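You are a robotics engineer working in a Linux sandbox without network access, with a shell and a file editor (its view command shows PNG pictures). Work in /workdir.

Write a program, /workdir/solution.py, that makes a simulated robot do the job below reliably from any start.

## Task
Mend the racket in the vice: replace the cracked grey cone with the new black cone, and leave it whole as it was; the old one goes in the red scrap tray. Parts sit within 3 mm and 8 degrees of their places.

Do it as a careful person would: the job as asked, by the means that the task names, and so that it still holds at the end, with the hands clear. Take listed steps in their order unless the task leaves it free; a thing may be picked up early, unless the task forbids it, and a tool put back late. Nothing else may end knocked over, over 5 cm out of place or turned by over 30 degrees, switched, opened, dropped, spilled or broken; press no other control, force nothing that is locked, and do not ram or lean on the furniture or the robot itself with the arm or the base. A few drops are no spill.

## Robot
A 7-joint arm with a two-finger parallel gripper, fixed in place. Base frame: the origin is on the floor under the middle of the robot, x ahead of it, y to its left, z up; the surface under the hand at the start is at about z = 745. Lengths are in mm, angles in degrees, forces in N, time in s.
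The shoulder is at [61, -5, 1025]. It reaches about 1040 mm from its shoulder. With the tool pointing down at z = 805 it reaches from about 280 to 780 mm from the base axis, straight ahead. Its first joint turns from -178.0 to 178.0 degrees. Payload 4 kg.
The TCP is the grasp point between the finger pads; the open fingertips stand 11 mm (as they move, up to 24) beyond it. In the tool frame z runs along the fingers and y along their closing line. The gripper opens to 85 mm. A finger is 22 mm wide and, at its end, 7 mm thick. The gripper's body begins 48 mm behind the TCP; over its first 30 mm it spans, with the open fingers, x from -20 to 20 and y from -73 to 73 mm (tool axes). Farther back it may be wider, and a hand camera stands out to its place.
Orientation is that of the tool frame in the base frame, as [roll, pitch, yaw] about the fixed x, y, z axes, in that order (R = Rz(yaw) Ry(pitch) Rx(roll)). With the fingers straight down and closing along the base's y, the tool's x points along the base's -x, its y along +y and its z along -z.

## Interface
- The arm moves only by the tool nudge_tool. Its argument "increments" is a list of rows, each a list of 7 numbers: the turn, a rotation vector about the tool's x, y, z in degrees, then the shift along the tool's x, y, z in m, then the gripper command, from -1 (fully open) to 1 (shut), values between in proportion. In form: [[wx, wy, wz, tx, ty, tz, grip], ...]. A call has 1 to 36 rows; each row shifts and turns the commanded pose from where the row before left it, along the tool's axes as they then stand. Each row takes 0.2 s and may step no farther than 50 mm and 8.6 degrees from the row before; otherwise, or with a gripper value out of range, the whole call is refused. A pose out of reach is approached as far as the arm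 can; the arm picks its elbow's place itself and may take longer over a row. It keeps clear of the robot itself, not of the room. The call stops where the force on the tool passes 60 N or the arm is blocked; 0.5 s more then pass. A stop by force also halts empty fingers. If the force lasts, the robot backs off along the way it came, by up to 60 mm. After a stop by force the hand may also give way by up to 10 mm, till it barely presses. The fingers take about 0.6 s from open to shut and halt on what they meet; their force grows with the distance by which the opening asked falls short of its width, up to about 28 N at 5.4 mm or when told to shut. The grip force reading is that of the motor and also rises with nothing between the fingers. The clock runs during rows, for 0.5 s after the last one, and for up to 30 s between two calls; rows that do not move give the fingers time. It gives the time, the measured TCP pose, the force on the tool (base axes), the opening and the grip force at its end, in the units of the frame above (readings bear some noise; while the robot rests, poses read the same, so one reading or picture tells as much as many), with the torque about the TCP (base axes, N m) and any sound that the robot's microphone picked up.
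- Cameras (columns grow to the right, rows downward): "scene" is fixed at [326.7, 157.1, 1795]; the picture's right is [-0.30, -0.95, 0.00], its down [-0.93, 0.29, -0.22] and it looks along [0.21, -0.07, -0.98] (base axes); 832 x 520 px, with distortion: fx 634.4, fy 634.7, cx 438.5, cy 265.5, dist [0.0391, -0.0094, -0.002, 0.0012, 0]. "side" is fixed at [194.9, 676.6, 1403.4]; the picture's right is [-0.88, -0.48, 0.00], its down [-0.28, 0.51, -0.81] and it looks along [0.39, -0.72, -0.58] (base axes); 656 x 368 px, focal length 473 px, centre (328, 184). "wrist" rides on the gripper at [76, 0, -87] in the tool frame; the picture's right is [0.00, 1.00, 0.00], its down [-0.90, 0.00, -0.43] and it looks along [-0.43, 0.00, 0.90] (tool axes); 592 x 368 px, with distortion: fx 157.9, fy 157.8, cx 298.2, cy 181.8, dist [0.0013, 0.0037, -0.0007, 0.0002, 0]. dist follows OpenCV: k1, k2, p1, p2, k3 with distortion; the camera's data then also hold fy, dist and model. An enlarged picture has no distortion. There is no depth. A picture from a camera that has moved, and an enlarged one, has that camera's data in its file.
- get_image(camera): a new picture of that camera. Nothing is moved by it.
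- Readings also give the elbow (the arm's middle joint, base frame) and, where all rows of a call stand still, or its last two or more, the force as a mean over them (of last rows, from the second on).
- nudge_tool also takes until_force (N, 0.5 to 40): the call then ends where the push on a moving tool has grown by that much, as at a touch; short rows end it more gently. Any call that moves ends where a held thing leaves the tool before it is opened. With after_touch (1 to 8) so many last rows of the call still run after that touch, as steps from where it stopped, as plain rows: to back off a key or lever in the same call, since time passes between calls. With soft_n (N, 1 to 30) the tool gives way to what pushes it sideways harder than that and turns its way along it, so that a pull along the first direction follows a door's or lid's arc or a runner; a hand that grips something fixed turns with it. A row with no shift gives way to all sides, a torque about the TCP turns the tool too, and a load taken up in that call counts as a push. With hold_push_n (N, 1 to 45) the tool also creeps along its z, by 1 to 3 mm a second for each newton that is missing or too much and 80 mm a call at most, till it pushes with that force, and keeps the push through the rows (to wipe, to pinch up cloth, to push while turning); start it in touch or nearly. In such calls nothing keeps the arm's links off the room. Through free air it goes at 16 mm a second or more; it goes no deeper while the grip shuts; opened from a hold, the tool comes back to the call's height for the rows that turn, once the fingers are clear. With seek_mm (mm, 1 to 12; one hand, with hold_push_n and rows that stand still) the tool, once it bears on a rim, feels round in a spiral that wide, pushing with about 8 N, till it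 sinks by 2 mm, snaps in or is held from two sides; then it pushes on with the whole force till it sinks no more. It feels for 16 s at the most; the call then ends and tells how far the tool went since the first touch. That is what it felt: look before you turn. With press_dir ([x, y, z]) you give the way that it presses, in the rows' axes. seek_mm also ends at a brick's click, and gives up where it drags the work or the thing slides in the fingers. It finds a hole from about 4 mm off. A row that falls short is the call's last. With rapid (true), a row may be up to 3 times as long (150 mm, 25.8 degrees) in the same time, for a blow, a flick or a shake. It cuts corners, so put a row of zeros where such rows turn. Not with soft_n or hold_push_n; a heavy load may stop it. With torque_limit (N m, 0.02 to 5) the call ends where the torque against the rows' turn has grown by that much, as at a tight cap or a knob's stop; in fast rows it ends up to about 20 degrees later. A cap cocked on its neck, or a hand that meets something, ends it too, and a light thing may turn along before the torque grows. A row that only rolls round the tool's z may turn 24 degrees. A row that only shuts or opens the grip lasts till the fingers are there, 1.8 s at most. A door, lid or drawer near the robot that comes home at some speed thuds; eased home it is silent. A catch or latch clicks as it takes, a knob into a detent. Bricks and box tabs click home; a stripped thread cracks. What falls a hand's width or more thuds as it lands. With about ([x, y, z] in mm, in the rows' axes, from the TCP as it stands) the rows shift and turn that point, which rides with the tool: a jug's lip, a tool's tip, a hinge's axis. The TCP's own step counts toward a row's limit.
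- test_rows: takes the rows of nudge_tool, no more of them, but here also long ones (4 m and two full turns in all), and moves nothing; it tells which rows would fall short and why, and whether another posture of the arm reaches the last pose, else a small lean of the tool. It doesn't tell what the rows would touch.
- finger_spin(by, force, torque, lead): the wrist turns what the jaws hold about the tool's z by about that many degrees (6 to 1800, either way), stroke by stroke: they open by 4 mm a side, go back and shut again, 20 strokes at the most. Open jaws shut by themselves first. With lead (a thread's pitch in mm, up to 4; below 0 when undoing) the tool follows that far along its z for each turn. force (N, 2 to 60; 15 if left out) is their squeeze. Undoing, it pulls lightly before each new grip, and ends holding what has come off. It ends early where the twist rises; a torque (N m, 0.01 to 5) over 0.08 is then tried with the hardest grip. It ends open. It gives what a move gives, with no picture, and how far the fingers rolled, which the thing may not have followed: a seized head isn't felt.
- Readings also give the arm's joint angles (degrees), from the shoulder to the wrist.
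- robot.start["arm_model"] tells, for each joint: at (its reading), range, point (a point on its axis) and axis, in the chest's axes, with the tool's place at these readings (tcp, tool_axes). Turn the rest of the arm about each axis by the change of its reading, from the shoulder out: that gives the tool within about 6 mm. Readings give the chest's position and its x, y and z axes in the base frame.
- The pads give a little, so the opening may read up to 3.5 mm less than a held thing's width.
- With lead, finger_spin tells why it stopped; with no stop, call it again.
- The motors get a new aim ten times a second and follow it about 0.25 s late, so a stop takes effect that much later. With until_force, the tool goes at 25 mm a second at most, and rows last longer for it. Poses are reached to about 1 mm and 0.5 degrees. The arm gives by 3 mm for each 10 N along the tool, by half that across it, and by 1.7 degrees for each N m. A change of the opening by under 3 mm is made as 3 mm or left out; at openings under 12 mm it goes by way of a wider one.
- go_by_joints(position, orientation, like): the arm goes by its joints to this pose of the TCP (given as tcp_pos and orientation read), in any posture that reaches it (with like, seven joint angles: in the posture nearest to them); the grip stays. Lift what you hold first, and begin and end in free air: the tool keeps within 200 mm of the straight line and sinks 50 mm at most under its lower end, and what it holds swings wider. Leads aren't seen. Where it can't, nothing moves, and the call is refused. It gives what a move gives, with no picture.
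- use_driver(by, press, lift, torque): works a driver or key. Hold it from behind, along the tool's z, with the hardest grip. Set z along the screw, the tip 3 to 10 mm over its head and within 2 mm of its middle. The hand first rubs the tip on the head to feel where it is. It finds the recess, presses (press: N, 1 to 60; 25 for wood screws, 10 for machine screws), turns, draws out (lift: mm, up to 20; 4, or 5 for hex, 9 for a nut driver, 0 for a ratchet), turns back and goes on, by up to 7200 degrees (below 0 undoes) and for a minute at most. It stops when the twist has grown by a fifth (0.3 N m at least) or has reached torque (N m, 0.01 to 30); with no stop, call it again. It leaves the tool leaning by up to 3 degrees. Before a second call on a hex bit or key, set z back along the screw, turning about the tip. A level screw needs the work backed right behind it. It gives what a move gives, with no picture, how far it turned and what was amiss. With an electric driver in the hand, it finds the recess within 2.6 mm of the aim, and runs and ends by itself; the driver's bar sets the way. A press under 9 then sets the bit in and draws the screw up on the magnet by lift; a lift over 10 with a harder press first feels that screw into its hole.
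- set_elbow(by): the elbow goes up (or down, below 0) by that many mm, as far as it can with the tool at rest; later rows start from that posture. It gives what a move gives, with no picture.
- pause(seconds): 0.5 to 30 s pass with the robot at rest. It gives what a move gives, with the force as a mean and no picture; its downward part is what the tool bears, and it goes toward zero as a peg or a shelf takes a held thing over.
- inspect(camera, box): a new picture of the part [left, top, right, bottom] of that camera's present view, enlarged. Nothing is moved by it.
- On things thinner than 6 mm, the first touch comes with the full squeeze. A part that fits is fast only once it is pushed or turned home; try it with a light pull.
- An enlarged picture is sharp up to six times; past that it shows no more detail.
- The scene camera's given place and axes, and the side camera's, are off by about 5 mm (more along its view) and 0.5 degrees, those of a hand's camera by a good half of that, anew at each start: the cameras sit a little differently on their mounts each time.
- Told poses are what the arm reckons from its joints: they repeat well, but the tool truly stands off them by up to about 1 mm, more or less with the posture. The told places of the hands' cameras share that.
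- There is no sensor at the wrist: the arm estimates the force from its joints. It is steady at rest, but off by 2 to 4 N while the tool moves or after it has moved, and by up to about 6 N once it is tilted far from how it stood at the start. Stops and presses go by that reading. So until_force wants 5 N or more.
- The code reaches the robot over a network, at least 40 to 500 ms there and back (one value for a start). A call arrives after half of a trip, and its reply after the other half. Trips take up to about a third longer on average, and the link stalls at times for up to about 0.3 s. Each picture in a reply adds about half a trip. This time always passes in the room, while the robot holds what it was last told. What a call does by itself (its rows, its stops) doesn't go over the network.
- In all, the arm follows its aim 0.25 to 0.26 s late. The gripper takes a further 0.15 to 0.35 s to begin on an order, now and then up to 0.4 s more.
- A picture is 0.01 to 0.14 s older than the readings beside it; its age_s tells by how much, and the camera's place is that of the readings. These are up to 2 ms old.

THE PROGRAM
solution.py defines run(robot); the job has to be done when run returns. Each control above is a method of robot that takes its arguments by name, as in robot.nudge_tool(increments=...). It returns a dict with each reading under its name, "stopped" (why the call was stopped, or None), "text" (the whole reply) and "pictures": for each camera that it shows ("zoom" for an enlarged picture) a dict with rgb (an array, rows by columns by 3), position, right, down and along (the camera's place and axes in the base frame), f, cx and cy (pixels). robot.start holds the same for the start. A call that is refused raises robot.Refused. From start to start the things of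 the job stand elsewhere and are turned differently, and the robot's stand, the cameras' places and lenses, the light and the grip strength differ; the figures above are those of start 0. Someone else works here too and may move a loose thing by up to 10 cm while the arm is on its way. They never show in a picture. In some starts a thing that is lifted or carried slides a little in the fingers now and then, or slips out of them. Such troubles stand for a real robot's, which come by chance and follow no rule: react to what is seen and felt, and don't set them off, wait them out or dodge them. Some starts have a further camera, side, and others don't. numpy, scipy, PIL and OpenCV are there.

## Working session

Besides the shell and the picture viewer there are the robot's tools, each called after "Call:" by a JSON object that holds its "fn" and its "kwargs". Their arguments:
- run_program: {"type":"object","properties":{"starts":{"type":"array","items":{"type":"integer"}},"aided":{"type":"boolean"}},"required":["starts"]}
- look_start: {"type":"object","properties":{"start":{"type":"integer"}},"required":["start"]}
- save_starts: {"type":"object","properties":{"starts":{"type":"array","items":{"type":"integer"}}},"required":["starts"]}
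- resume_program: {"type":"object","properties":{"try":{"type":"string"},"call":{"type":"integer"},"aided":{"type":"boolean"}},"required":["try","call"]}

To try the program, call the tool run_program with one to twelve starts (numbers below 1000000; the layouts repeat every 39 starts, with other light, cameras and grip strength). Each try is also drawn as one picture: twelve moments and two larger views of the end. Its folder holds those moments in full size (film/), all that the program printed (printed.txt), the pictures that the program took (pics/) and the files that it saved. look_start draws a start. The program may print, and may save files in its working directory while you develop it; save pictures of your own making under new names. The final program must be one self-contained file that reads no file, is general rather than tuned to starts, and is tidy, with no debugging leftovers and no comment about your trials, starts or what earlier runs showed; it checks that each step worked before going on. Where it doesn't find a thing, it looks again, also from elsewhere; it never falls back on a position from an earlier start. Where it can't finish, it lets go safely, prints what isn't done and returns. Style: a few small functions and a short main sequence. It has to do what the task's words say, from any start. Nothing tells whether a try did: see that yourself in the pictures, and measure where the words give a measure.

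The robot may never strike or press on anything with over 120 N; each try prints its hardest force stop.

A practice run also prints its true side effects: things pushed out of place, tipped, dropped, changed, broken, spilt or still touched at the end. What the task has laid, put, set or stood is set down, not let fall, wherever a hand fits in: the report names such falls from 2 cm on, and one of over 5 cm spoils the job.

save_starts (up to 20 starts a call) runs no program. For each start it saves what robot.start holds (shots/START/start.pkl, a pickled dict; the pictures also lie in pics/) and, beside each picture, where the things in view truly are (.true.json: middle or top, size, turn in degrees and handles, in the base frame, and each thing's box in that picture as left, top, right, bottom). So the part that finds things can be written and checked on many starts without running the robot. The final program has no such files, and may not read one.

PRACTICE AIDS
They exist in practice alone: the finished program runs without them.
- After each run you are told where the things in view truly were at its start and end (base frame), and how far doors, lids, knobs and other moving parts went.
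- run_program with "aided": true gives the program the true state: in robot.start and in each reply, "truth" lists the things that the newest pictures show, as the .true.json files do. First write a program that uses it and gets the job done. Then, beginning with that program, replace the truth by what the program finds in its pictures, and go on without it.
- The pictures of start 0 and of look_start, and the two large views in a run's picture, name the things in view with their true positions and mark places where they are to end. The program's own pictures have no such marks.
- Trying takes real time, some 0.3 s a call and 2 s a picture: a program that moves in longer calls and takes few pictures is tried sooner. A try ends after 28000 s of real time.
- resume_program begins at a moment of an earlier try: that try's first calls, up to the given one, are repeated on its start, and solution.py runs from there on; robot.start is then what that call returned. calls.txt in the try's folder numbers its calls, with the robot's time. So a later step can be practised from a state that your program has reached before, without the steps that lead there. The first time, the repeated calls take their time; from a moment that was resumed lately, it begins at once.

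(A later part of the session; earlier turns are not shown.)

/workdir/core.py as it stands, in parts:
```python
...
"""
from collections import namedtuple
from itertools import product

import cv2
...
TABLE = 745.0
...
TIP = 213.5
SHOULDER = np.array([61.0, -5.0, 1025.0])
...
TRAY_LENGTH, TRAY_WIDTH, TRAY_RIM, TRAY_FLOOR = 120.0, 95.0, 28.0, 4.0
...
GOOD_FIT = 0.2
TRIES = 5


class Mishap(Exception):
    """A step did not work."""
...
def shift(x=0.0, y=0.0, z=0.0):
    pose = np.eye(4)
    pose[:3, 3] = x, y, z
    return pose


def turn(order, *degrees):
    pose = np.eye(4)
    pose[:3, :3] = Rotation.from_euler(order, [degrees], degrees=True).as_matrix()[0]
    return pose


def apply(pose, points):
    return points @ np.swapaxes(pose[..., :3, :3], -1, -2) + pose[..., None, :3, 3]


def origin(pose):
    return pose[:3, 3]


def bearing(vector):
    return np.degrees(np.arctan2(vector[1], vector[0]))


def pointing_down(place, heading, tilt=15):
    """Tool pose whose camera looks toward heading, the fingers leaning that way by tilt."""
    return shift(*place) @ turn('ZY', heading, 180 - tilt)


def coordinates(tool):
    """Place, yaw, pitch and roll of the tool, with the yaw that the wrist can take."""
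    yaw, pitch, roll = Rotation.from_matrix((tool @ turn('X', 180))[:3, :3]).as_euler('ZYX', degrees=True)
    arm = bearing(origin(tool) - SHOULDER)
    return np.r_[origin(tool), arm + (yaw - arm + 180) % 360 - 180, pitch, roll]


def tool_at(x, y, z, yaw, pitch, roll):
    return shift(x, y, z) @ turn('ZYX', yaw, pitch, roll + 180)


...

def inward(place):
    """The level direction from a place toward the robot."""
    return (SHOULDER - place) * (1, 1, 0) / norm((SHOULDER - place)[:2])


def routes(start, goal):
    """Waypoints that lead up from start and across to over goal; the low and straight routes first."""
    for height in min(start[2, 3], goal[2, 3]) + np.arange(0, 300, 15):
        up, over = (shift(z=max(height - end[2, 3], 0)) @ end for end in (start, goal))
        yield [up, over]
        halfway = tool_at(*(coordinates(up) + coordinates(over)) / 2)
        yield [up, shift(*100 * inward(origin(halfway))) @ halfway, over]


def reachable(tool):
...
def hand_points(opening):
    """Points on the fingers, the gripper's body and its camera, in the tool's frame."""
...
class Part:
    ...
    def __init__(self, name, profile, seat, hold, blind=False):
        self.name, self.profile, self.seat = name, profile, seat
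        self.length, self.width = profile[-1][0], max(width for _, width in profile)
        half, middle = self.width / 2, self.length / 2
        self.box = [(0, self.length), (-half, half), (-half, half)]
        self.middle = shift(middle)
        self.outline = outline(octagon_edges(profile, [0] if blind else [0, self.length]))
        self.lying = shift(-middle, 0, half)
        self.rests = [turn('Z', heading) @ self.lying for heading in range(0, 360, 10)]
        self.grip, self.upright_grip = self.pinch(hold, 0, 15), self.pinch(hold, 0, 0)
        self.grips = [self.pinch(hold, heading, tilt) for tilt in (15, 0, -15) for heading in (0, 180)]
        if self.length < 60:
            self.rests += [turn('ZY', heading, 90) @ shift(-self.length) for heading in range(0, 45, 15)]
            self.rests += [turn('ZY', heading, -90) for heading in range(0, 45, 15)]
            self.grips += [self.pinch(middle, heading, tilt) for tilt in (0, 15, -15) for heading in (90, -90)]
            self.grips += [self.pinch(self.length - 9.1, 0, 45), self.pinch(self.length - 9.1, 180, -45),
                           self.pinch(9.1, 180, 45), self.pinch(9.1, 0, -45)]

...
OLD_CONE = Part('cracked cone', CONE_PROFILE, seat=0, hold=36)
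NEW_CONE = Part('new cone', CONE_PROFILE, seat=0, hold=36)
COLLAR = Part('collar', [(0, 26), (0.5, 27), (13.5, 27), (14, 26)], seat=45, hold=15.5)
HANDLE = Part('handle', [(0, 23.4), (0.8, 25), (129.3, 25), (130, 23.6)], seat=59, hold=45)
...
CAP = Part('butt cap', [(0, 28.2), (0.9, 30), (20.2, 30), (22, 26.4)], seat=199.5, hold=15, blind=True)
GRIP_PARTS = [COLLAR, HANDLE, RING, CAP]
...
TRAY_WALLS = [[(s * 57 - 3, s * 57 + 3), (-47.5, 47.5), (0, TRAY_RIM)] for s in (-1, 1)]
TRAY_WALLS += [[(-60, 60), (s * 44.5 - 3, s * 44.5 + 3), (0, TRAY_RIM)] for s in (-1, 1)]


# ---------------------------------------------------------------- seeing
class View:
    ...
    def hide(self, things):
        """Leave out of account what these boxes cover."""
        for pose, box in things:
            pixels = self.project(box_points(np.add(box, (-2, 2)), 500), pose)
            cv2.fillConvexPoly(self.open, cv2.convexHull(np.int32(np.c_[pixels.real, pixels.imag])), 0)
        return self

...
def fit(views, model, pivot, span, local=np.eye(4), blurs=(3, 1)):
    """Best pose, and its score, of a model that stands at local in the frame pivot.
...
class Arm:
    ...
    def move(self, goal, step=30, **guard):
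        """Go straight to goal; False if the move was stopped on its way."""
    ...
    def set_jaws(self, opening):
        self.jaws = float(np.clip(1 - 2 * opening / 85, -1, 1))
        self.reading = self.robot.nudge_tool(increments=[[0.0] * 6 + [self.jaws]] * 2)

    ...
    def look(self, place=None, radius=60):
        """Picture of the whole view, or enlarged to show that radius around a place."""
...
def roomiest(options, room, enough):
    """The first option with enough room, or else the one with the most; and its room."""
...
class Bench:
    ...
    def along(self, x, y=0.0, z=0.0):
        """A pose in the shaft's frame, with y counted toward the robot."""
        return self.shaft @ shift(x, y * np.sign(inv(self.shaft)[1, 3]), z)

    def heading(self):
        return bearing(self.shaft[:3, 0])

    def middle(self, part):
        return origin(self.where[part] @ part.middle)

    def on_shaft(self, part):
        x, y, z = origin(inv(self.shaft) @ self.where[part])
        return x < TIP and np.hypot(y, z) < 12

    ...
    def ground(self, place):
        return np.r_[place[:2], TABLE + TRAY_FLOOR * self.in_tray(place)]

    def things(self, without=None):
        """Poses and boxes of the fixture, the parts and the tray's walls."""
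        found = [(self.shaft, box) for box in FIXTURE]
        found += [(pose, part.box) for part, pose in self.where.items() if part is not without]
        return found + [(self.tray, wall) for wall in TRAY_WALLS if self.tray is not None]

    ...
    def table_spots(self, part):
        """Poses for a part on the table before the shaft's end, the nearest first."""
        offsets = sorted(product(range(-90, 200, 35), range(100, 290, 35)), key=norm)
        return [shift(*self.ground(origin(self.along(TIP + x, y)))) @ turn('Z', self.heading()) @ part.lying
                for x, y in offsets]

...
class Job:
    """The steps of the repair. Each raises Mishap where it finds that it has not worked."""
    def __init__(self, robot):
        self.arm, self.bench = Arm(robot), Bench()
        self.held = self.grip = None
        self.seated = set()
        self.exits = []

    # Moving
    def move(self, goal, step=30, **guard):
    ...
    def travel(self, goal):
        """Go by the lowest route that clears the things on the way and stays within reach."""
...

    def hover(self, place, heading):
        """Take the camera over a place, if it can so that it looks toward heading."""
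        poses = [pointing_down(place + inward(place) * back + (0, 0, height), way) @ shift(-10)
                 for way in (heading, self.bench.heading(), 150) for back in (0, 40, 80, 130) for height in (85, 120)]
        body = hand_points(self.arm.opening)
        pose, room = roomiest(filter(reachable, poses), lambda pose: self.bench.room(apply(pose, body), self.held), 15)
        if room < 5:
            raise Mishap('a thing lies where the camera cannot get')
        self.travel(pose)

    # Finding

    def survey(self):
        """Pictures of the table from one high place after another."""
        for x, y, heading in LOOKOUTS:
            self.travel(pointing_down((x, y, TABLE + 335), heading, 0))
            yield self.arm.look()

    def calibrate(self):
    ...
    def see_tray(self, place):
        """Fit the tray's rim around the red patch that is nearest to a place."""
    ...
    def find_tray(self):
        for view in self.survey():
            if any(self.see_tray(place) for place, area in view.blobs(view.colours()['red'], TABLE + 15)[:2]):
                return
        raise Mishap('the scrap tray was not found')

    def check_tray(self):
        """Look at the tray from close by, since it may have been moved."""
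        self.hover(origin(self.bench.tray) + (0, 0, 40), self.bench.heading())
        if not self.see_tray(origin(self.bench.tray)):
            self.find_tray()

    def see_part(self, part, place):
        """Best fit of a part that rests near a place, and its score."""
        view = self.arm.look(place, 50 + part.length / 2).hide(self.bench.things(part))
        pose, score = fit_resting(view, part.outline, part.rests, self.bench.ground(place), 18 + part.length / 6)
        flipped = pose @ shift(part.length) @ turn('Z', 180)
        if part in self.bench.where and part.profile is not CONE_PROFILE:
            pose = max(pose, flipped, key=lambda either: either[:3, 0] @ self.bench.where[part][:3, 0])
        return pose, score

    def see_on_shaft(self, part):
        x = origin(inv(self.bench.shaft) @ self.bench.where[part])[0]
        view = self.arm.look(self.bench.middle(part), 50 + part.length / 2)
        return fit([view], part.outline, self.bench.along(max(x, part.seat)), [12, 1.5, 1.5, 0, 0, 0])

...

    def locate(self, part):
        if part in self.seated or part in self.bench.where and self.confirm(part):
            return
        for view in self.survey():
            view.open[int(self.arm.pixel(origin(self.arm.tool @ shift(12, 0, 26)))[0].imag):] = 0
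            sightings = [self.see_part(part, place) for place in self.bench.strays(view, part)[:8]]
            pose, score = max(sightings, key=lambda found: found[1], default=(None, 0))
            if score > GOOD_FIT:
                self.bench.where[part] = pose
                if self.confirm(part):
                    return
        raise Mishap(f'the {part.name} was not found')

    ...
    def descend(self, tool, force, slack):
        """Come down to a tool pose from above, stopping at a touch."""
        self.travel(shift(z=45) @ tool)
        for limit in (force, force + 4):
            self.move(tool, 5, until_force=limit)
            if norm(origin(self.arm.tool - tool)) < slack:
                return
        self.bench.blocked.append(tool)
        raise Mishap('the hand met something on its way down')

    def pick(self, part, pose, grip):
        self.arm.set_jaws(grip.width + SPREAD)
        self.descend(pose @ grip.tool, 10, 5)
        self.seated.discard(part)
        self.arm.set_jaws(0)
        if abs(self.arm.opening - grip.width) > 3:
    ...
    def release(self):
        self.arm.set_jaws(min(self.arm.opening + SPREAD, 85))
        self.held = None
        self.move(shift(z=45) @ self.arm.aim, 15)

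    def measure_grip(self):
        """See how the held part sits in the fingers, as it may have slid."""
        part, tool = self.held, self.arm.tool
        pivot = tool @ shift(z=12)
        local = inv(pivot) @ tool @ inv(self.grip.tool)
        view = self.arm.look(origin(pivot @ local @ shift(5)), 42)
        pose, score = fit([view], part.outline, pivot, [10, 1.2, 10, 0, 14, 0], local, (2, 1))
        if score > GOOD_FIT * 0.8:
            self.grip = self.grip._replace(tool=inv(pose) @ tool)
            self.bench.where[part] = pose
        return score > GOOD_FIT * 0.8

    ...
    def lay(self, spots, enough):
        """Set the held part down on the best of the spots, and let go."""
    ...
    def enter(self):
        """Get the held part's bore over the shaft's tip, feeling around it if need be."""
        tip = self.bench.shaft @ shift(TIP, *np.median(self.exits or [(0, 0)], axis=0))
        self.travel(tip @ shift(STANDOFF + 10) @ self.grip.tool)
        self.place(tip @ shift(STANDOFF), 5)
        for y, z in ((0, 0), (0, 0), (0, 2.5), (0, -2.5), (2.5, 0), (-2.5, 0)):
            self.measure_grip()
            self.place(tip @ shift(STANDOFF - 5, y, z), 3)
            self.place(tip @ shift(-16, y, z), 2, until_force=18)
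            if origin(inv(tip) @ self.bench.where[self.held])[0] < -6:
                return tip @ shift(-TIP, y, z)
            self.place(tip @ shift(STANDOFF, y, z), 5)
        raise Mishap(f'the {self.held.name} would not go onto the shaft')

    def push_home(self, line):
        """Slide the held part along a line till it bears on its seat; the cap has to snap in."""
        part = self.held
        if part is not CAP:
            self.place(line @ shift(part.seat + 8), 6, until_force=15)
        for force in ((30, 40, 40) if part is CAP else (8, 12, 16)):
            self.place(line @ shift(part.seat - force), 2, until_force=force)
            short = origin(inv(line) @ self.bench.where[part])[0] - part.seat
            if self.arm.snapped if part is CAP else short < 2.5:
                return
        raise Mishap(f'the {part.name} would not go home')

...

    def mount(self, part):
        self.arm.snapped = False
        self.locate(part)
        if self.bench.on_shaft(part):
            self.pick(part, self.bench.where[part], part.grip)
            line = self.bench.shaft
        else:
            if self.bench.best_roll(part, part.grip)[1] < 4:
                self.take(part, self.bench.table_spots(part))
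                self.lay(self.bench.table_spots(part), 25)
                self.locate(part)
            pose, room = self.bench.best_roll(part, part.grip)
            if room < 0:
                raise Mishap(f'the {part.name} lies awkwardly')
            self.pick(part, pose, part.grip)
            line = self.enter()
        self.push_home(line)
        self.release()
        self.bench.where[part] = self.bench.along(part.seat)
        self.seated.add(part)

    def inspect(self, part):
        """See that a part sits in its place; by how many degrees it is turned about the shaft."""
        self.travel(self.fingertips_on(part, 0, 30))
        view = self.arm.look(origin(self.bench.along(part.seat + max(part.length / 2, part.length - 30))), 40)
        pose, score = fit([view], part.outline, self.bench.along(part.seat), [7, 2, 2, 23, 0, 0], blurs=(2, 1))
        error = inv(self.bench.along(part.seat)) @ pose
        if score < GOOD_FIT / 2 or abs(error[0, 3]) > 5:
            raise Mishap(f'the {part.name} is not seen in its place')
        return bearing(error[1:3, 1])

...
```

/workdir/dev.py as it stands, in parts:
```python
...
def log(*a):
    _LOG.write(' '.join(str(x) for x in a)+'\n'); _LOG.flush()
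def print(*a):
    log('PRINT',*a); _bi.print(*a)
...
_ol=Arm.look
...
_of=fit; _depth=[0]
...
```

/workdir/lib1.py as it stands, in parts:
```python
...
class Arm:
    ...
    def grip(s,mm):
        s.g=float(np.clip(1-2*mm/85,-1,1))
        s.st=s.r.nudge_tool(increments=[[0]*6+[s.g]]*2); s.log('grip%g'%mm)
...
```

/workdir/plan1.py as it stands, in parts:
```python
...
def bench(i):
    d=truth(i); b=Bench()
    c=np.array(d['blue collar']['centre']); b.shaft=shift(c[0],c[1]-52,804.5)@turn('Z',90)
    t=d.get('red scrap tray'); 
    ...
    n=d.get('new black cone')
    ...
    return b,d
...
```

```bash
cd /workdir; cp core.py core_v2.py; python3 - <<'E'
s=open('core.py').read()
def rep(a,b,n=1):
    global s
    assert s.count(a)==n,(a,s.count(a))
    s=s.replace(a,b)
rep("from collections import namedtuple\n","from collections import namedtuple\nfrom contextlib import suppress\n")
rep("""        halfway = tool_at(*(coordinates(up) + coordinates(over)) / 2)
        yield [up, shift(*100 * inward(origin(halfway))) @ halfway, over]
""","""        halfway = tool_at(*(coordinates(up) + coordinates(over)) / 2)
        yield [up, drawn_in(halfway, 100), over]
        yield [up, drawn_in(up, 130), drawn_in(over, 130), over]
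""")
rep('''def inward(place):
    """The level direction from a place toward the robot."""
    return (SHOULDER - place) * (1, 1, 0) / norm((SHOULDER - place)[:2])
''','''def drawn_in(tool, distance):
    """The tool pose, shifted level toward the robot."""
    way = (SHOULDER - origin(tool))[:2]
    return shift(*way * distance / norm(way)) @ tool
''')
rep("TRAY_WALLS += [[(-60, 60), (s * 44.5 - 3, s * 44.5 + 3), (0, TRAY_RIM)] for s in (-1, 1)]\n",
    "TRAY_WALLS += [[(-60, 60), (s * 44.5 - 3, s * 44.5 + 3), (0, TRAY_RIM)] for s in (-1, 1)]\nTRAY_RIMS = [[x, y, (TRAY_RIM - 2, TRAY_RIM)] for x, y, _ in TRAY_WALLS]\n")
rep("""    def things(self, without=None):""","""    def things(self, without=None, walls=TRAY_WALLS):""")
rep("for wall in TRAY_WALLS if self.tray","for wall in walls if self.tray")
rep(".hide(self.bench.things(part))",".hide(self.bench.things(part, TRAY_RIMS))")
rep("        self.middle = shift(middle)\n","        self.middle, self.flip = shift(middle), shift(self.length) @ turn('Z', 180)\n")
rep("""        flipped = pose @ shift(part.length) @ turn('Z', 180)
""","")
rep("max(pose, flipped, key=","max(pose, pose @ part.flip, key=")
a=s.index("    def hover(self"); b=s.index("    # Finding")
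s=s[:a]+'''    def hover(self, place, heading):
        """Take the camera over a place, if possible looking toward heading; whether there is room for it."""
        poses = [drawn_in(pointing_down(place + (0, 0, height), way), back) @ shift(-10)
                 for way in (heading, self.bench.heading(), 150) for back in (0, 40, 80, 130) for height in (85, 120)]
        body = hand_points(self.arm.opening)
        pose, room = roomiest(filter(reachable, poses), lambda pose: self.bench.room(apply(pose, body), self.held), 15)
        if room > 5:
            self.travel(pose)
        return room > 5

'''+s[b:]
rep("""        self.hover(origin(self.bench.tray) + (0, 0, 40), self.bench.heading())
        if not self.see_tray(origin(self.bench.tray)):
            self.find_tray()""","""        place = origin(self.bench.tray)
        if not (self.hover(place + (0, 0, 40), self.bench.heading()) and self.see_tray(place)):
            self.find_tray()""")
a=s.index("    def see_on_shaft("); b=s.index("    def locate(")
s=s[:a]+'''    def see_on_shaft(self, part, x, slide):
        """Where along the shaft a part is, within slide of x, and how far it is turned; None if it is not there."""
        focus = origin(self.bench.along(x + min(part.length / 2, 35)))
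        self.hover(focus, self.bench.heading())
        view = self.arm.look(focus, 45)
        pose, score = fit([view], part.outline, self.bench.along(x), [slide, 2, 1.5, 23, 0, 0], blurs=(3, 2, 1))
        pose = inv(self.bench.shaft) @ pose
        return (pose[0, 3], bearing(pose[1:3, 1])) if score > 0.7 * GOOD_FIT else None

    def confirm(self, part):
        """Look closely where the part is believed to be; whether it is there or near by."""
        believed = self.bench.where[part]
        if self.bench.on_shaft(part):
            seen = self.see_on_shaft(part, max(origin(inv(self.bench.shaft) @ believed)[0], part.seat), 12)
            if seen:
                self.bench.where[part] = self.bench.along(seen[0])
                return True
        place = self.bench.ground(self.bench.middle(part)) + (0, 0, part.width / 2)
        for swing in (0, 90, -90):
            if self.hover(place, bearing(believed[:3, 0]) + swing):
                pose, score = self.see_part(part, place)
                if score > GOOD_FIT:
                    self.bench.where[part] = pose
                    return True
        return False

'''+s[b:]
rep("""        self.travel(shift(z=45) @ tool)
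        for limit in (force, force + 4):
            self.move(tool, 5, until_force=limit)
            if norm(origin(self.arm.tool - tool)) < slack:
                return
        self.bench.blocked.append(tool)
""","""        self.bench.blocked.append(tool)
        self.travel(shift(z=45) @ tool)
        for limit in (force, force + 4):
            self.move(tool, 5, until_force=limit)
            if norm(origin(self.arm.tool - tool)) < slack:
                del self.bench.blocked[-1]
                return
""")
rep('''        """Come down to a tool pose from above, stopping at a touch."""''','''        """Come down to a tool pose from above, stopping at a touch. A pose that fails is not chosen again."""''')
rep("""            self.grip = self.grip._replace(tool=inv(pose) @ tool)
            self.bench.where[part] = pose
""","""            grip = inv(pose) @ tool
            self.grip = self.grip._replace(tool=shift(y=-grip[1, 3]) @ grip)
            self.bench.where[part] = pose
""")
rep("""        raise Mishap(f'the {self.held.name} would not go onto the shaft')
""","""        if self.held is CAP:
            # Its closed end may be in front: it is to be laid down the other way round.
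            self.grip = self.grip._replace(tool=CAP.flip @ self.grip.tool)
        raise Mishap(f'the {self.held.name} would not go onto the shaft')
""")
a=s.index("    def push_home("); b=s.index("    # Steps")
s=s[:a]+'''    def slide_on(self, line):
        """Slide the held part up to its seat; the line that it ends on.

        It rests on the shaft and gives way to sideways force, or it would roll when it is let go.
        """
        part = self.held
        for x in np.linspace(TIP - 20, part.seat + 4, 3):
            self.place(line @ shift(x, self.leeway, -3.5), 6, until_force=15)
            self.leeway += np.clip(0.12 * self.bench.shaft[:3, 1] @ self.arm.reading['wrist_force'], -0.5, 0.5)
        return line @ shift(0, self.leeway, -3.5)

    def push_home(self, line):
        """Push the held part along a line till it bears on its seat; the cap has to snap in."""
        part = self.held
        for force in ((30, 40, 40) if part is CAP else (8, 12, 16)):
            self.place(line @ shift(part.seat - force), 2, until_force=force)
            short = origin(inv(line) @ self.bench.where[part])[0] - part.seat
            if self.arm.snapped if part is CAP else short < 2.5:
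                return
        raise Mishap(f'the {part.name} would not go home')

    def let_go(self):
        """Leave what is held on the shaft or on the table, and take the hand up."""
        for _ in range(3):
            if self.held and not self.bench.on_shaft(self.held):
                with suppress(Mishap):
                    return self.lay(self.bench.table_spots(self.held), 25)
        if self.held and not self.bench.on_shaft(self.held):
            self.arm.move(shift(z=TABLE - self.arm.aim[2, 3]) @ self.arm.aim, 5, until_force=8)
        self.release()

'''+s[b:]
rep("        self.push_home(line)\n","        self.push_home(line if part is CAP else self.slide_on(line))\n")
rep("        self.exits = []\n","        self.exits, self.leeway = [], 0.0\n        self.rebuilds = 0\n")
a=s.index("    def inspect(self")
s=s[:a]+'''    def in_place(self, part):
        seen = self.see_on_shaft(part, part.seat, 0 if part is HANDLE else 6)
        return seen and abs(seen[0] - part.seat) < 3 and abs(seen[1]) < 7.5

    def inspect(self):
        """Check the parts once they have stopped rocking; the steps that put right what is amiss."""
        self.arm.robot.pause(seconds=30)
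        amiss = list(dropwhile(self.in_place, [NEW_CONE] + GRIP_PARTS))
        if amiss and self.rebuilds == REBUILDS:
            self.unfinished = f'the {amiss[0].name} is not in line with its place'
        elif amiss:
            self.rebuilds += 1
            return self.stripping(amiss) + self.building(amiss)

    def stripping(self, parts):
        return [(self.park, part) for part in reversed(parts)]

    def building(self, parts):
        return [(self.mount, part) for part in parts] + [(self.inspect,)]

    def persist(self, step, *parts):
        """Do a step, and do it again from a fresh look where it goes wrong; any steps that it calls for."""
        for tries_left in reversed(range(TRIES)):
            try:
                return step(*parts) or []
            except (Mishap, self.arm.robot.Refused) as mishap:
                print(f'{step.__name__}: {mishap}')
                self.let_go()
                if not tries_left:
                    raise


def run(robot):
    job = Job(robot)
    steps = [(job.find_racket,), (job.find_tray,), (job.locate, NEW_CONE)]
    steps += job.stripping(GRIP_PARTS) + [(job.scrap, OLD_CONE)] + job.building([NEW_CONE] + GRIP_PARTS)
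    try:
        while steps:
            steps[:1] = job.persist(*steps[0])
        print(f'Not done: {job.unfinished}.' if job.unfinished else 'The racket is mended.')
    except (Mishap, robot.Refused) as reason:
        print(f'Stopped: {reason}. Not done:',
              ', '.join(' '.join([step.__name__] + [part.name for part in parts]) for step, *parts in steps))
'''
rep("        self.rebuilds = 0\n","        self.rebuilds, self.unfinished = 0, None\n")
rep("from itertools import product","from itertools import dropwhile, product")
rep("TRIES = 5\n","TRIES, REBUILDS = 5, 2\n")
open('core.py','w').write(s)
E
cat > devx.py <<'E'

_oss=Job.see_on_shaft
def see_on_shaft(self,part,x,slide):
    r=_oss(self,part,x,slide); log('  SEEN',part.name,r and '%.1f %.1f'%(r[0]-part.seat,r[1]))
    _bi.print(part.name.split()[-1],r and '%.1f/%.1f'%(r[0]-part.seat,r[1]),end='; '); return r
Job.see_on_shaft=see_on_shaft
_oso=Job.slide_on
def slide_on(self,line):
    r=_oso(self,line); log('  leeway %.2f'%self.leeway); return r
Job.slide_on=slide_on
E
cat core.py dev.py devx.py > solution.py; python3 -c "import core"; grep -n "inward" core.py
```

```text
(no output)
```

Call:
{"fn": "run_program", "kwargs": {"starts": [37,89,25,22,28,34], "aided": true}}

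```text
start 37: the program ran to its end; ended at 1137 s after 506 calls; force stops 0; side effects: none; picture: runs/025_start37/film.png
truly, at the start (base frame, mm): new black cone middle [545.0, -95.0, 758.0], turned 62.0 degrees; blue collar middle [696.0, 112.0, 804.0], turned -90.0 degrees; orange racket handle middle [696.0, 185.0, 804.0], turned 90.0 degrees; balance ring middle [696.0, 255.0, 804.0], turned -90.0 degrees; white butt cap middle [696.0, 271.0, 805.0], turned -90.0 degrees; cracked grey cone middle [696.0, 83.0, 804.0], turned -90.0 degrees; red scrap tray top [687.0, 337.0, 749.0], turned -83.0 degrees
truly, at the end (base frame, mm): new black cone middle [696.0, 83.0, 805.0], turned -179.0 degrees; blue collar middle [696.0, 112.0, 804.0], turned -179.0 degrees; orange racket handle middle [696.0, 184.0, 804.0], turned -178.0 degrees; balance ring middle [696.0, 254.0, 804.0], turned 0.0 degrees; white butt cap middle [696.0, 271.0, 805.0], turned 0.0 degrees; cracked grey cone middle [686.0, 343.0, 761.0], turned 0.0 degrees; red scrap tray top [687.0, 337.0, 749.0], turned -83.0 degrees; handle leaflet middle [874.0, 248.0, 878.0], turned -87.0 degrees; red scrap tray middle [687.0, 337.0, 759.0], turned -83.0 degrees
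cone -0.5/4.0; collar -0.2/8.7; cone -0.9/8.2; cone -0.9/7.6; Not done: the new cone is not in line with its place.

start 89: the program ran to its end; ended at 854 s after 446 calls; force stops 0; side effects: none; picture: runs/025_start89/film.png
truly, at the start (base frame, mm): new black cone middle [546.0, -43.0, 758.0], turned 57.0 degrees; blue collar middle [696.0, 12.0, 804.0], turned -90.0 degrees; orange racket handle middle [696.0, 84.0, 804.0], turned 90.0 degrees; balance ring middle [696.0, 154.0, 804.0], turned -90.0 degrees; white butt cap middle [696.0, 171.0, 805.0], turned -90.0 degrees; cracked grey cone middle [696.0, -17.0, 804.0], turned -90.0 degrees; red scrap tray top [678.0, 133.0, 749.0], turned 68.0 degrees; red scrap tray middle [678.0, 133.0, 759.0], turned 68.0 degrees
truly, at the end (base frame, mm): new black cone middle [696.0, -18.0, 804.0], turned -179.0 degrees; blue collar middle [696.0, 12.0, 804.0], turned 0.0 degrees; orange racket handle middle [696.0, 84.0, 804.0], turned 0.0 degrees; balance ring middle [696.0, 154.0, 804.0], turned 1.0 degrees; white butt cap middle [696.0, 171.0, 805.0], turned 0.0 degrees; cracked grey cone middle [664.0, 120.0, 761.0], turned 161.0 degrees; red scrap tray top [678.0, 133.0, 749.0], turned 68.0 degrees; red scrap tray middle [678.0, 133.0, 759.0], turned 68.0 degrees; handle leaflet middle [873.0, 125.0, 878.0], turned -87.0 degrees
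cone -1.2/0.6; collar -0.6/-11.6; cone -0.9/-0.5; collar -1.1/-12.2; cone -1.0/6.7; collar -1.1/-10.8; Not done: the collar is not in line with its place.

start 25: the program ran to its end; ended at 957 s after 464 calls; force stops 0; side effects: none; picture: runs/025_start25/film.png
truly, at the start (base frame, mm): new black cone middle [418.0, -38.0, 758.0], turned 61.0 degrees; blue collar middle [646.0, 12.0, 804.0], turned -90.0 degrees; orange racket handle middle [646.0, 85.0, 804.0], turned 90.0 degrees; balance ring middle [646.0, 155.0, 804.0], turned -90.0 degrees; white butt cap middle [646.0, 171.0, 805.0], turned -90.0 degrees; cracked grey cone middle [646.0, -17.0, 804.0], turned -90.0 degrees; red scrap tray top [664.0, 220.0, 749.0], turned 11.0 degrees; red scrap tray middle [664.0, 220.0, 759.0], turned 11.0 degrees
truly, at the end (base frame, mm): new black cone middle [646.0, -17.0, 805.0], turned -180.0 degrees; blue collar middle [646.0, 12.0, 804.0], turned 0.0 degrees; orange racket handle middle [646.0, 84.0, 804.0], turned 0.0 degrees; balance ring middle [646.0, 154.0, 804.0], turned -180.0 degrees; white butt cap middle [646.0, 171.0, 805.0], turned 0.0 degrees; cracked grey cone middle [664.0, 227.0, 761.0], turned -54.0 degrees; red scrap tray top [664.0, 220.0, 749.0], turned 11.0 degrees; red scrap tray middle [664.0, 220.0, 759.0], turned 11.0 degrees; handle leaflet middle [891.0, 120.0, 878.0], turned -88.0 degrees
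cone -0.3/-1.0; collar 0.0/11.6; cone -0.1/2.6; collar 0.0/-12.0; cone -0.6/3.9; collar -0.0/-10.8; Not done: the collar is not in line with its place.

start 22: the program ran to its end; ended at 474 s after 260 calls; force stops 0; side effects: none; picture: runs/025_start22/film.png
truly, at the start (base frame, mm): new black cone middle [452.0, -51.0, 758.0], turned 79.0 degrees; blue collar middle [596.0, 112.0, 804.0], turned -90.0 degrees; orange racket handle middle [596.0, 185.0, 804.0], turned 90.0 degrees; balance ring middle [596.0, 255.0, 804.0], turned -90.0 degrees; white butt cap middle [596.0, 271.0, 805.0], turned -90.0 degrees; cracked grey cone middle [596.0, 83.0, 804.0], turned -90.0 degrees; red scrap tray top [472.0, 91.0, 749.0], turned -151.0 degrees; red scrap tray middle [472.0, 91.0, 759.0], turned -151.0 degrees
truly, at the end (base frame, mm): new black cone middle [596.0, 83.0, 804.0], turned -180.0 degrees; blue collar middle [596.0, 112.0, 804.0], turned 180.0 degrees; orange racket handle middle [596.0, 184.0, 804.0], turned -180.0 degrees; balance ring middle [596.0, 254.0, 804.0], turned 1.0 degrees; white butt cap middle [596.0, 271.0, 805.0], turned -179.0 degrees; cracked grey cone middle [473.0, 92.0, 761.0], turned 126.0 degrees; red scrap tray top [472.0, 91.0, 749.0], turned -151.0 degrees; handle leaflet middle [801.0, 267.0, 878.0], turned -95.0 degrees; red scrap tray middle [472.0, 91.0, 759.0], turned -151.0 degrees
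cone 0.1/2.7; collar -0.1/0.4; handle 0.0/4.8; ring -1.4/-9.3; cone -0.2/2.7; collar -0.3/0.1; handle -0.0/4.7; ring -1.3/-1.5; cap 0.1/0.1; The racket is mended.

start 28: the program ran to its end; ended at 614 s after 325 calls; force stops 0; side effects: none; picture: runs/025_start28/film.png
truly, at the start (base frame, mm): new black cone middle [398.0, -100.0, 758.0], turned 78.0 degrees; blue collar middle [596.0, 12.0, 804.0], turned -90.0 degrees; orange racket handle middle [596.0, 85.0, 804.0], turned 90.0 degrees; balance ring middle [596.0, 155.0, 804.0], turned -90.0 degrees; white butt cap middle [596.0, 171.0, 805.0], turned -90.0 degrees; cracked grey cone middle [596.0, -17.0, 804.0], turned -90.0 degrees; red scrap tray top [487.0, 44.0, 749.0], turned -162.0 degrees; red scrap tray middle [487.0, 44.0, 759.0], turned -162.0 degrees; handle leaflet middle [794.0, -41.0, 878.0], turned -94.0 degrees
truly, at the end (base frame, mm): new black cone middle [596.0, -17.0, 805.0], turned -179.0 degrees; blue collar middle [596.0, 12.0, 804.0], turned -180.0 degrees; orange racket handle middle [596.0, 84.0, 804.0], turned 0.0 degrees; balance ring middle [596.0, 154.0, 804.0], turned -180.0 degrees; white butt cap middle [596.0, 171.0, 805.0], turned -1.0 degrees; cracked grey cone middle [489.0, 43.0, 763.0], turned 19.0 degrees; red scrap tray top [487.0, 44.0, 749.0], turned -162.0 degrees; red scrap tray middle [487.0, 44.0, 759.0], turned -162.0 degrees; handle leaflet middle [794.0, -41.0, 878.0], turned -94.0 degrees
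cone 0.1/4.3; collar -0.0/6.8; handle 0.0/-5.4; ring -1.0/-9.5; cone 0.1/4.5; collar -0.2/6.9; handle 0.0/-1.3; ring -1.6/-9.6; cone -0.1/4.2; collar -0.4/6.7; handle 0.0/-5.8; ring -1.5/7.8; Not done: the balance ring is not in line with its place.

start 34: the program ran to its end; ended at 578 s after 327 calls; force stops 0; side effects: none; picture: runs/025_start34/film.png
truly, at the start (base frame, mm): new black cone middle [487.0, -110.0, 758.0], turned 102.0 degrees; blue collar middle [596.0, 62.0, 804.0], turned -90.0 degrees; orange racket handle middle [596.0, 135.0, 804.0], turned 90.0 degrees; balance ring middle [596.0, 205.0, 804.0], turned -90.0 degrees; white butt cap middle [596.0, 221.0, 805.0], turned -90.0 degrees; cracked grey cone middle [596.0, 33.0, 804.0], turned -90.0 degrees; red scrap tray top [442.0, 49.0, 749.0], turned -143.0 degrees; red scrap tray middle [442.0, 49.0, 759.0], turned -143.0 degrees; handle leaflet middle [802.0, 38.0, 878.0], turned -94.0 degrees
truly, at the end (base frame, mm): new black cone middle [596.0, 33.0, 804.0], turned -180.0 degrees; blue collar middle [596.0, 62.0, 804.0], turned 0.0 degrees; orange racket handle middle [596.0, 134.0, 804.0], turned 0.0 degrees; balance ring middle [596.0, 204.0, 804.0], turned 4.0 degrees; white butt cap middle [596.0, 221.0, 805.0], turned -177.0 degrees; cracked grey cone middle [444.0, 48.0, 761.0], turned 126.0 degrees; red scrap tray top [442.0, 49.0, 749.0], turned -143.0 degrees; handle leaflet middle [802.0, 38.0, 878.0], turned -94.0 degrees; red scrap tray middle [442.0, 49.0, 759.0], turned -143.0 degrees
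cone -0.5/0.9; collar 0.1/0.4; handle -0.0/-4.7; ring -0.4/10.5; cone -1.2/0.6; collar -0.0/0.3; handle -0.0/-4.0; ring -0.5/7.8; cone -0.7/-17.4; Not done: the new cone is not in line with its place.
```

```bash
cd /workdir; cat > devx.py <<'E'

def roll_of(job,part,n=3):
    b=job.bench; at=origin(b.along(part.seat+part.length/2)); a=[]
    for _ in range(n):
        m,sc=_of([_ol(job.arm,at,40)],part.outline,b.along(part.seat),[3,2,2,23,0,0],np.eye(4),(2,1)); a.append(bearing((inv(b.shaft)@m)[1:3,1]))
    return np.mean(a),np.ptp(a)/2
def trial(job,part,r,y,z,back,cage):
    b=job.bench; arm=job.arm; line=b.shaft@shift(0,*np.median(job.exits,axis=0))
    arm.move(line@shift(part.seat,0,25)@turn('X',0)@part.grip.tool)
    arm.move(line@shift(part.seat)@turn('X',r)@part.grip.tool,10); arm.set_jaws(0)
    arm.move(line@shift(part.seat+16)@part.grip.tool,8)
    L=line@shift(0,y,z)
    arm.move(L@shift(part.seat+8)@part.grip.tool,4)
    arm.move(L@shift(part.seat-(1 if back else 7))@part.grip.tool,3)
    F=arm.reading['wrist_force']
    if cage: arm.set_jaws(part.width+0.7)
    op=arm.opening
    arm.set_jaws(part.width+16); arm.move(line@shift(part.seat,0,45)@part.grip.tool,20)
    r,a=roll_of(job,part); log('TRIAL',y,z,back,cage,F,op,r,a); return r,a,F
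_omt=Job.mount
def mount(self,part):
    _omt(self,part)
    if part is COLLAR:
        r,a=roll_of(self,part)
        for back,cage,z in product((0,1),(0,1),(0,-3,-6)):
            out=[]
            for y in (-1.6,-0.8,0,0.8,1.6):
                r,a,F=trial(self,part,r,y,z,back,cage); out.append('%5.1f(%.0f|%4.1f)'%(r,a,F[0]))
            _bi.print('back',back,'cage',cage,'z',z,*out)
        raise SystemExit
Job.mount=mount
_run2=run
def run(robot):
    with suppress(SystemExit): _run2(robot)
E
cat core.py dev.py devx.py > solution.py
```

```text
(no output)
```

Call:
{"fn": "run_program", "kwargs": {"starts": [22,25], "aided": true}}

```text
start 22: the program ran to its end; ended at 994 s after 823 calls; force stops 0; side effects: none; picture: runs/026_start22/film.png
truly, at the start (base frame, mm): new black cone middle [452.0, -51.0, 758.0], turned 79.0 degrees; blue collar middle [596.0, 112.0, 804.0], turned -90.0 degrees; orange racket handle middle [596.0, 185.0, 804.0], turned 90.0 degrees; balance ring middle [596.0, 255.0, 804.0], turned -90.0 degrees; white butt cap middle [596.0, 271.0, 805.0], turned -90.0 degrees; cracked grey cone middle [596.0, 83.0, 804.0], turned -90.0 degrees; red scrap tray top [472.0, 91.0, 749.0], turned -151.0 degrees; red scrap tray middle [472.0, 91.0, 759.0], turned -151.0 degrees
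truly, at the end (base frame, mm): new black cone middle [596.0, 83.0, 804.0], turned -180.0 degrees; blue collar middle [596.0, 141.0, 804.0], turned 180.0 degrees; orange racket handle middle [392.0, 254.0, 757.0], turned 15.0 degrees; balance ring middle [462.0, 290.0, 757.0], turned 175.0 degrees; white butt cap middle [497.0, 359.0, 760.0], turned -90.0 degrees; cracked grey cone middle [473.0, 92.0, 761.0], turned 108.0 degrees; red scrap tray top [472.0, 91.0, 749.0], turned -151.0 degrees; red scrap tray middle [472.0, 91.0, 759.0], turned -151.0 degrees; handle leaflet middle [801.0, 267.0, 878.0], turned -95.0 degrees
back 0 cage 0 z 0  12.1(0|-2.9)  12.0(0|-4.1)  13.4(0|-0.5) -14.0(0| 1.2) -13.7(0| 2.8)
back 0 cage 0 z -3  11.8(0|-3.6)   6.2(0|-3.9)   0.3(2|-0.2)  -0.4(0| 0.2)  -6.8(0| 1.8)
back 0 cage 0 z -6   6.7(0|-4.1)   2.3(1|-5.1)   8.8(1|-2.6)  -0.9(1|-0.6)  -3.1(0| 1.6)
back 0 cage 1 z 0  15.0(0|-2.6)  13.2(0| 0.1)  -1.1(0| 0.6) -13.0(0| 2.7) -13.9(0| 3.6)
back 0 cage 1 z -3  -5.9(2|-1.8)   9.8(0|-0.9)   6.0(0| 1.4)   2.1(0| 1.5)  -3.0(1| 1.2)
back 0 cage 1 z -6   7.0(0|-3.8)   1.4(0|-2.7)  10.7(1|-3.1)   4.9(1|-1.3)  -2.0(0| 1.7)
back 1 cage 0 z 0  12.6(0|-3.0)  13.0(0|-0.5)  13.7(0|-0.7) -14.1(0| 1.5) -14.6(0| 1.3)
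back 1 cage 0 z -3  13.2(0|-4.6)  13.8(0|-2.2)   2.3(0| 0.6)   4.5(0|-0.1)  -9.5(0| 0.9)
back 1 cage 0 z -6  11.9(1|-4.9)   6.3(0|-3.5)   6.1(0|-2.6)  -5.8(1|-2.0)   0.6(6| 0.2)
back 1 cage 1 z 0  -2.7(6|-3.9)  -9.8(3|-1.8)   2.9(0| 0.9)   6.3(0| 0.7) -14.6(0| 0.9)
back 1 cage 1 z -3   6.0(0|-5.1)   3.2(0|-3.0)   6.5(0|-0.5)   5.0(1| 0.7)   0.5(10| 2.1)
back 1 cage 1 z -6   7.9(0|-5.2)  17.2(0|-5.1)   2.0(0|-3.9)   7.0(0|-3.2)   8.3(1|-0.8)

start 25: the program ran to its end; ended at 1201 s after 829 calls; force stops 0; side effects: none; picture: runs/026_start25/film.png
truly, at the start (base frame, mm): new black cone middle [418.0, -38.0, 758.0], turned 61.0 degrees; blue collar middle [646.0, 12.0, 804.0], turned -90.0 degrees; orange racket handle middle [646.0, 85.0, 804.0], turned 90.0 degrees; balance ring middle [646.0, 155.0, 804.0], turned -90.0 degrees; white butt cap middle [646.0, 171.0, 805.0], turned -90.0 degrees; cracked grey cone middle [646.0, -17.0, 804.0], turned -90.0 degrees; red scrap tray top [664.0, 220.0, 749.0], turned 11.0 degrees; red scrap tray middle [664.0, 220.0, 759.0], turned 11.0 degrees
truly, at the end (base frame, mm): new black cone middle [646.0, -17.0, 804.0], turned -180.0 degrees; blue collar middle [646.0, 39.0, 804.0], turned -180.0 degrees; orange racket handle middle [512.0, 329.0, 758.0], turned -90.0 degrees; balance ring middle [512.0, 119.0, 757.0], turned 18.0 degrees; white butt cap middle [512.0, 189.0, 760.0], turned -90.0 degrees; cracked grey cone middle [656.0, 217.0, 761.0], turned -72.0 degrees; red scrap tray top [664.0, 220.0, 749.0], turned 11.0 degrees; red scrap tray middle [664.0, 220.0, 759.0], turned 11.0 degrees; handle leaflet middle [891.0, 120.0, 878.0], turned -88.0 degrees
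back 0 cage 0 z 0  12.7(0|-2.8)   7.4(2|-3.1)  13.0(0|-1.8)  -2.2(1|-0.2) -13.5(0|-0.6)
back 0 cage 0 z -3  11.7(1|-4.1)   4.9(2|-2.6)   5.1(2|-1.1)  -7.4(3|-1.2)  -7.3(2|-0.6)
back 0 cage 0 z -6  12.7(0|-7.4)   3.7(3|-5.9)   5.2(3|-4.1)   5.8(3|-4.5)   0.7(0|-0.7)
back 0 cage 1 z 0  12.6(0|-5.0)  13.9(0|-2.2)   0.7(0| 1.2)  -8.7(2| 0.0) -12.8(0| 0.1)
back 0 cage 1 z -3  12.2(0|-5.1)  12.7(0|-4.8)  12.2(0|-2.1)  16.0(0|-1.5)   9.4(2| 0.1)
back 0 cage 1 z -6   7.9(2|-5.9)   8.2(2|-6.9)   4.8(2|-2.7)   9.6(1|-1.7)   8.0(3|-1.4)
back 1 cage 0 z 0  12.1(0|-3.6)  13.2(0|-4.3)  12.3(0| 0.1)  -1.3(2| 0.9) -16.1(0| 4.0)
back 1 cage 0 z -3  10.3(1|-6.5)   6.2(1|-2.5)  -1.2(2|-0.8)  -5.4(2|-1.8)  -7.7(3| 1.3)
back 1 cage 0 z -6   8.3(1|-7.2)   8.2(4|-6.6)   5.3(2|-4.0)   5.5(0|-0.5)   7.7(0| 0.1)
back 1 cage 1 z 0   1.0(7|-3.0)   6.4(1|-3.1)   4.5(1| 0.2)   5.3(0|-0.2) -10.1(1| 1.6)
back 1 cage 1 z -3   5.8(0|-5.1)   4.6(2|-2.2)   5.5(0|-2.2)   5.5(0|-1.1)  -7.5(0| 1.1)
back 1 cage 1 z -6   5.8(3|-5.1)   8.0(0|-4.2)   8.4(0|-0.9)  13.6(4|-1.6)  10.5(4|-0.3)
```

```bash
cd /workdir; python3 - <<'E'
s=open('core.py').read()
def rep(a,b,n=1):
    global s
    assert s.count(a)==n,(a,s.count(a))
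    s=s.replace(a,b)
a=s.index("    def slide_on("); b=s.index("    def let_go(")
s=s[:a]+'''    def snap_home(self, line):
        """Push the held cap along a line till it snaps in."""
        self.arm.snapped = False
        for force in (30, 40, 40):
            self.place(line @ shift(CAP.seat - force), 2, until_force=force)
            if self.arm.snapped:
                return
        raise Mishap('the butt cap would not snap in')

    def slide_home(self, line):
        """Slide the held part to its seat, bearing down on the shaft so that it does not roll when let go."""
        part = self.held
        line = shift(*origin(self.bench.along(0, 1.1, -5.5) - self.bench.shaft)) @ line
        self.place(line @ shift(part.seat + 8), 6, until_force=25)
        for beyond in (8, 12, 16):
            self.place(line @ shift(part.seat - beyond), 2, until_force=30)
            if origin(inv(line) @ self.bench.where[part])[0] < part.seat + 2.5:
                return
        raise Mishap(f'the {part.name} would not go home')

'''+s[b:]
rep("        self.push_home(line if part is CAP else self.slide_on(line))\n","        (self.snap_home if part is CAP else self.slide_home)(line)\n")
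rep("        self.exits, self.leeway = [], 0.0\n","        self.exits = []\n")
rep("    def mount(self, part):\n        self.arm.snapped = False\n","    def mount(self, part):\n")
open('core.py','w').write(s)
E
cat > devx.py <<'E'

def roll_of(job,part,n=3):
    b=job.bench; at=origin(b.along(part.seat+min(part.length/2,35))); a=[]
    for _ in range(n):
        m,sc=_of([_ol(job.arm,at,40)],part.outline,b.along(part.seat),[3,2,2,23,0,0],np.eye(4),(2,1)); a.append(bearing((inv(b.shaft)@m)[1:3,1]))
    return np.mean(a),np.ptp(a)/2
_omt=Job.mount
def mount(self,part):
    _omt(self,part)
    if part is not CAP: _bi.print(part.name.split()[-1],'%.1f(%.0f)'%roll_of(self,part),end='; ')
Job.mount=mount
def inspect(self):
    self.arm.robot.pause(seconds=30); _bi.print('END',end=' ')
    for part in [NEW_CONE]+GRIP_PARTS:
        r=self.see_on_shaft(part,part.seat,0 if part is HANDLE else 6); _bi.print(r and '%.1f/%.1f'%(r[0]-part.seat,r[1]),end='; ')
Job.inspect=inspect
E
cat core.py dev.py devx.py > solution.py
```

```text
(no output)
```

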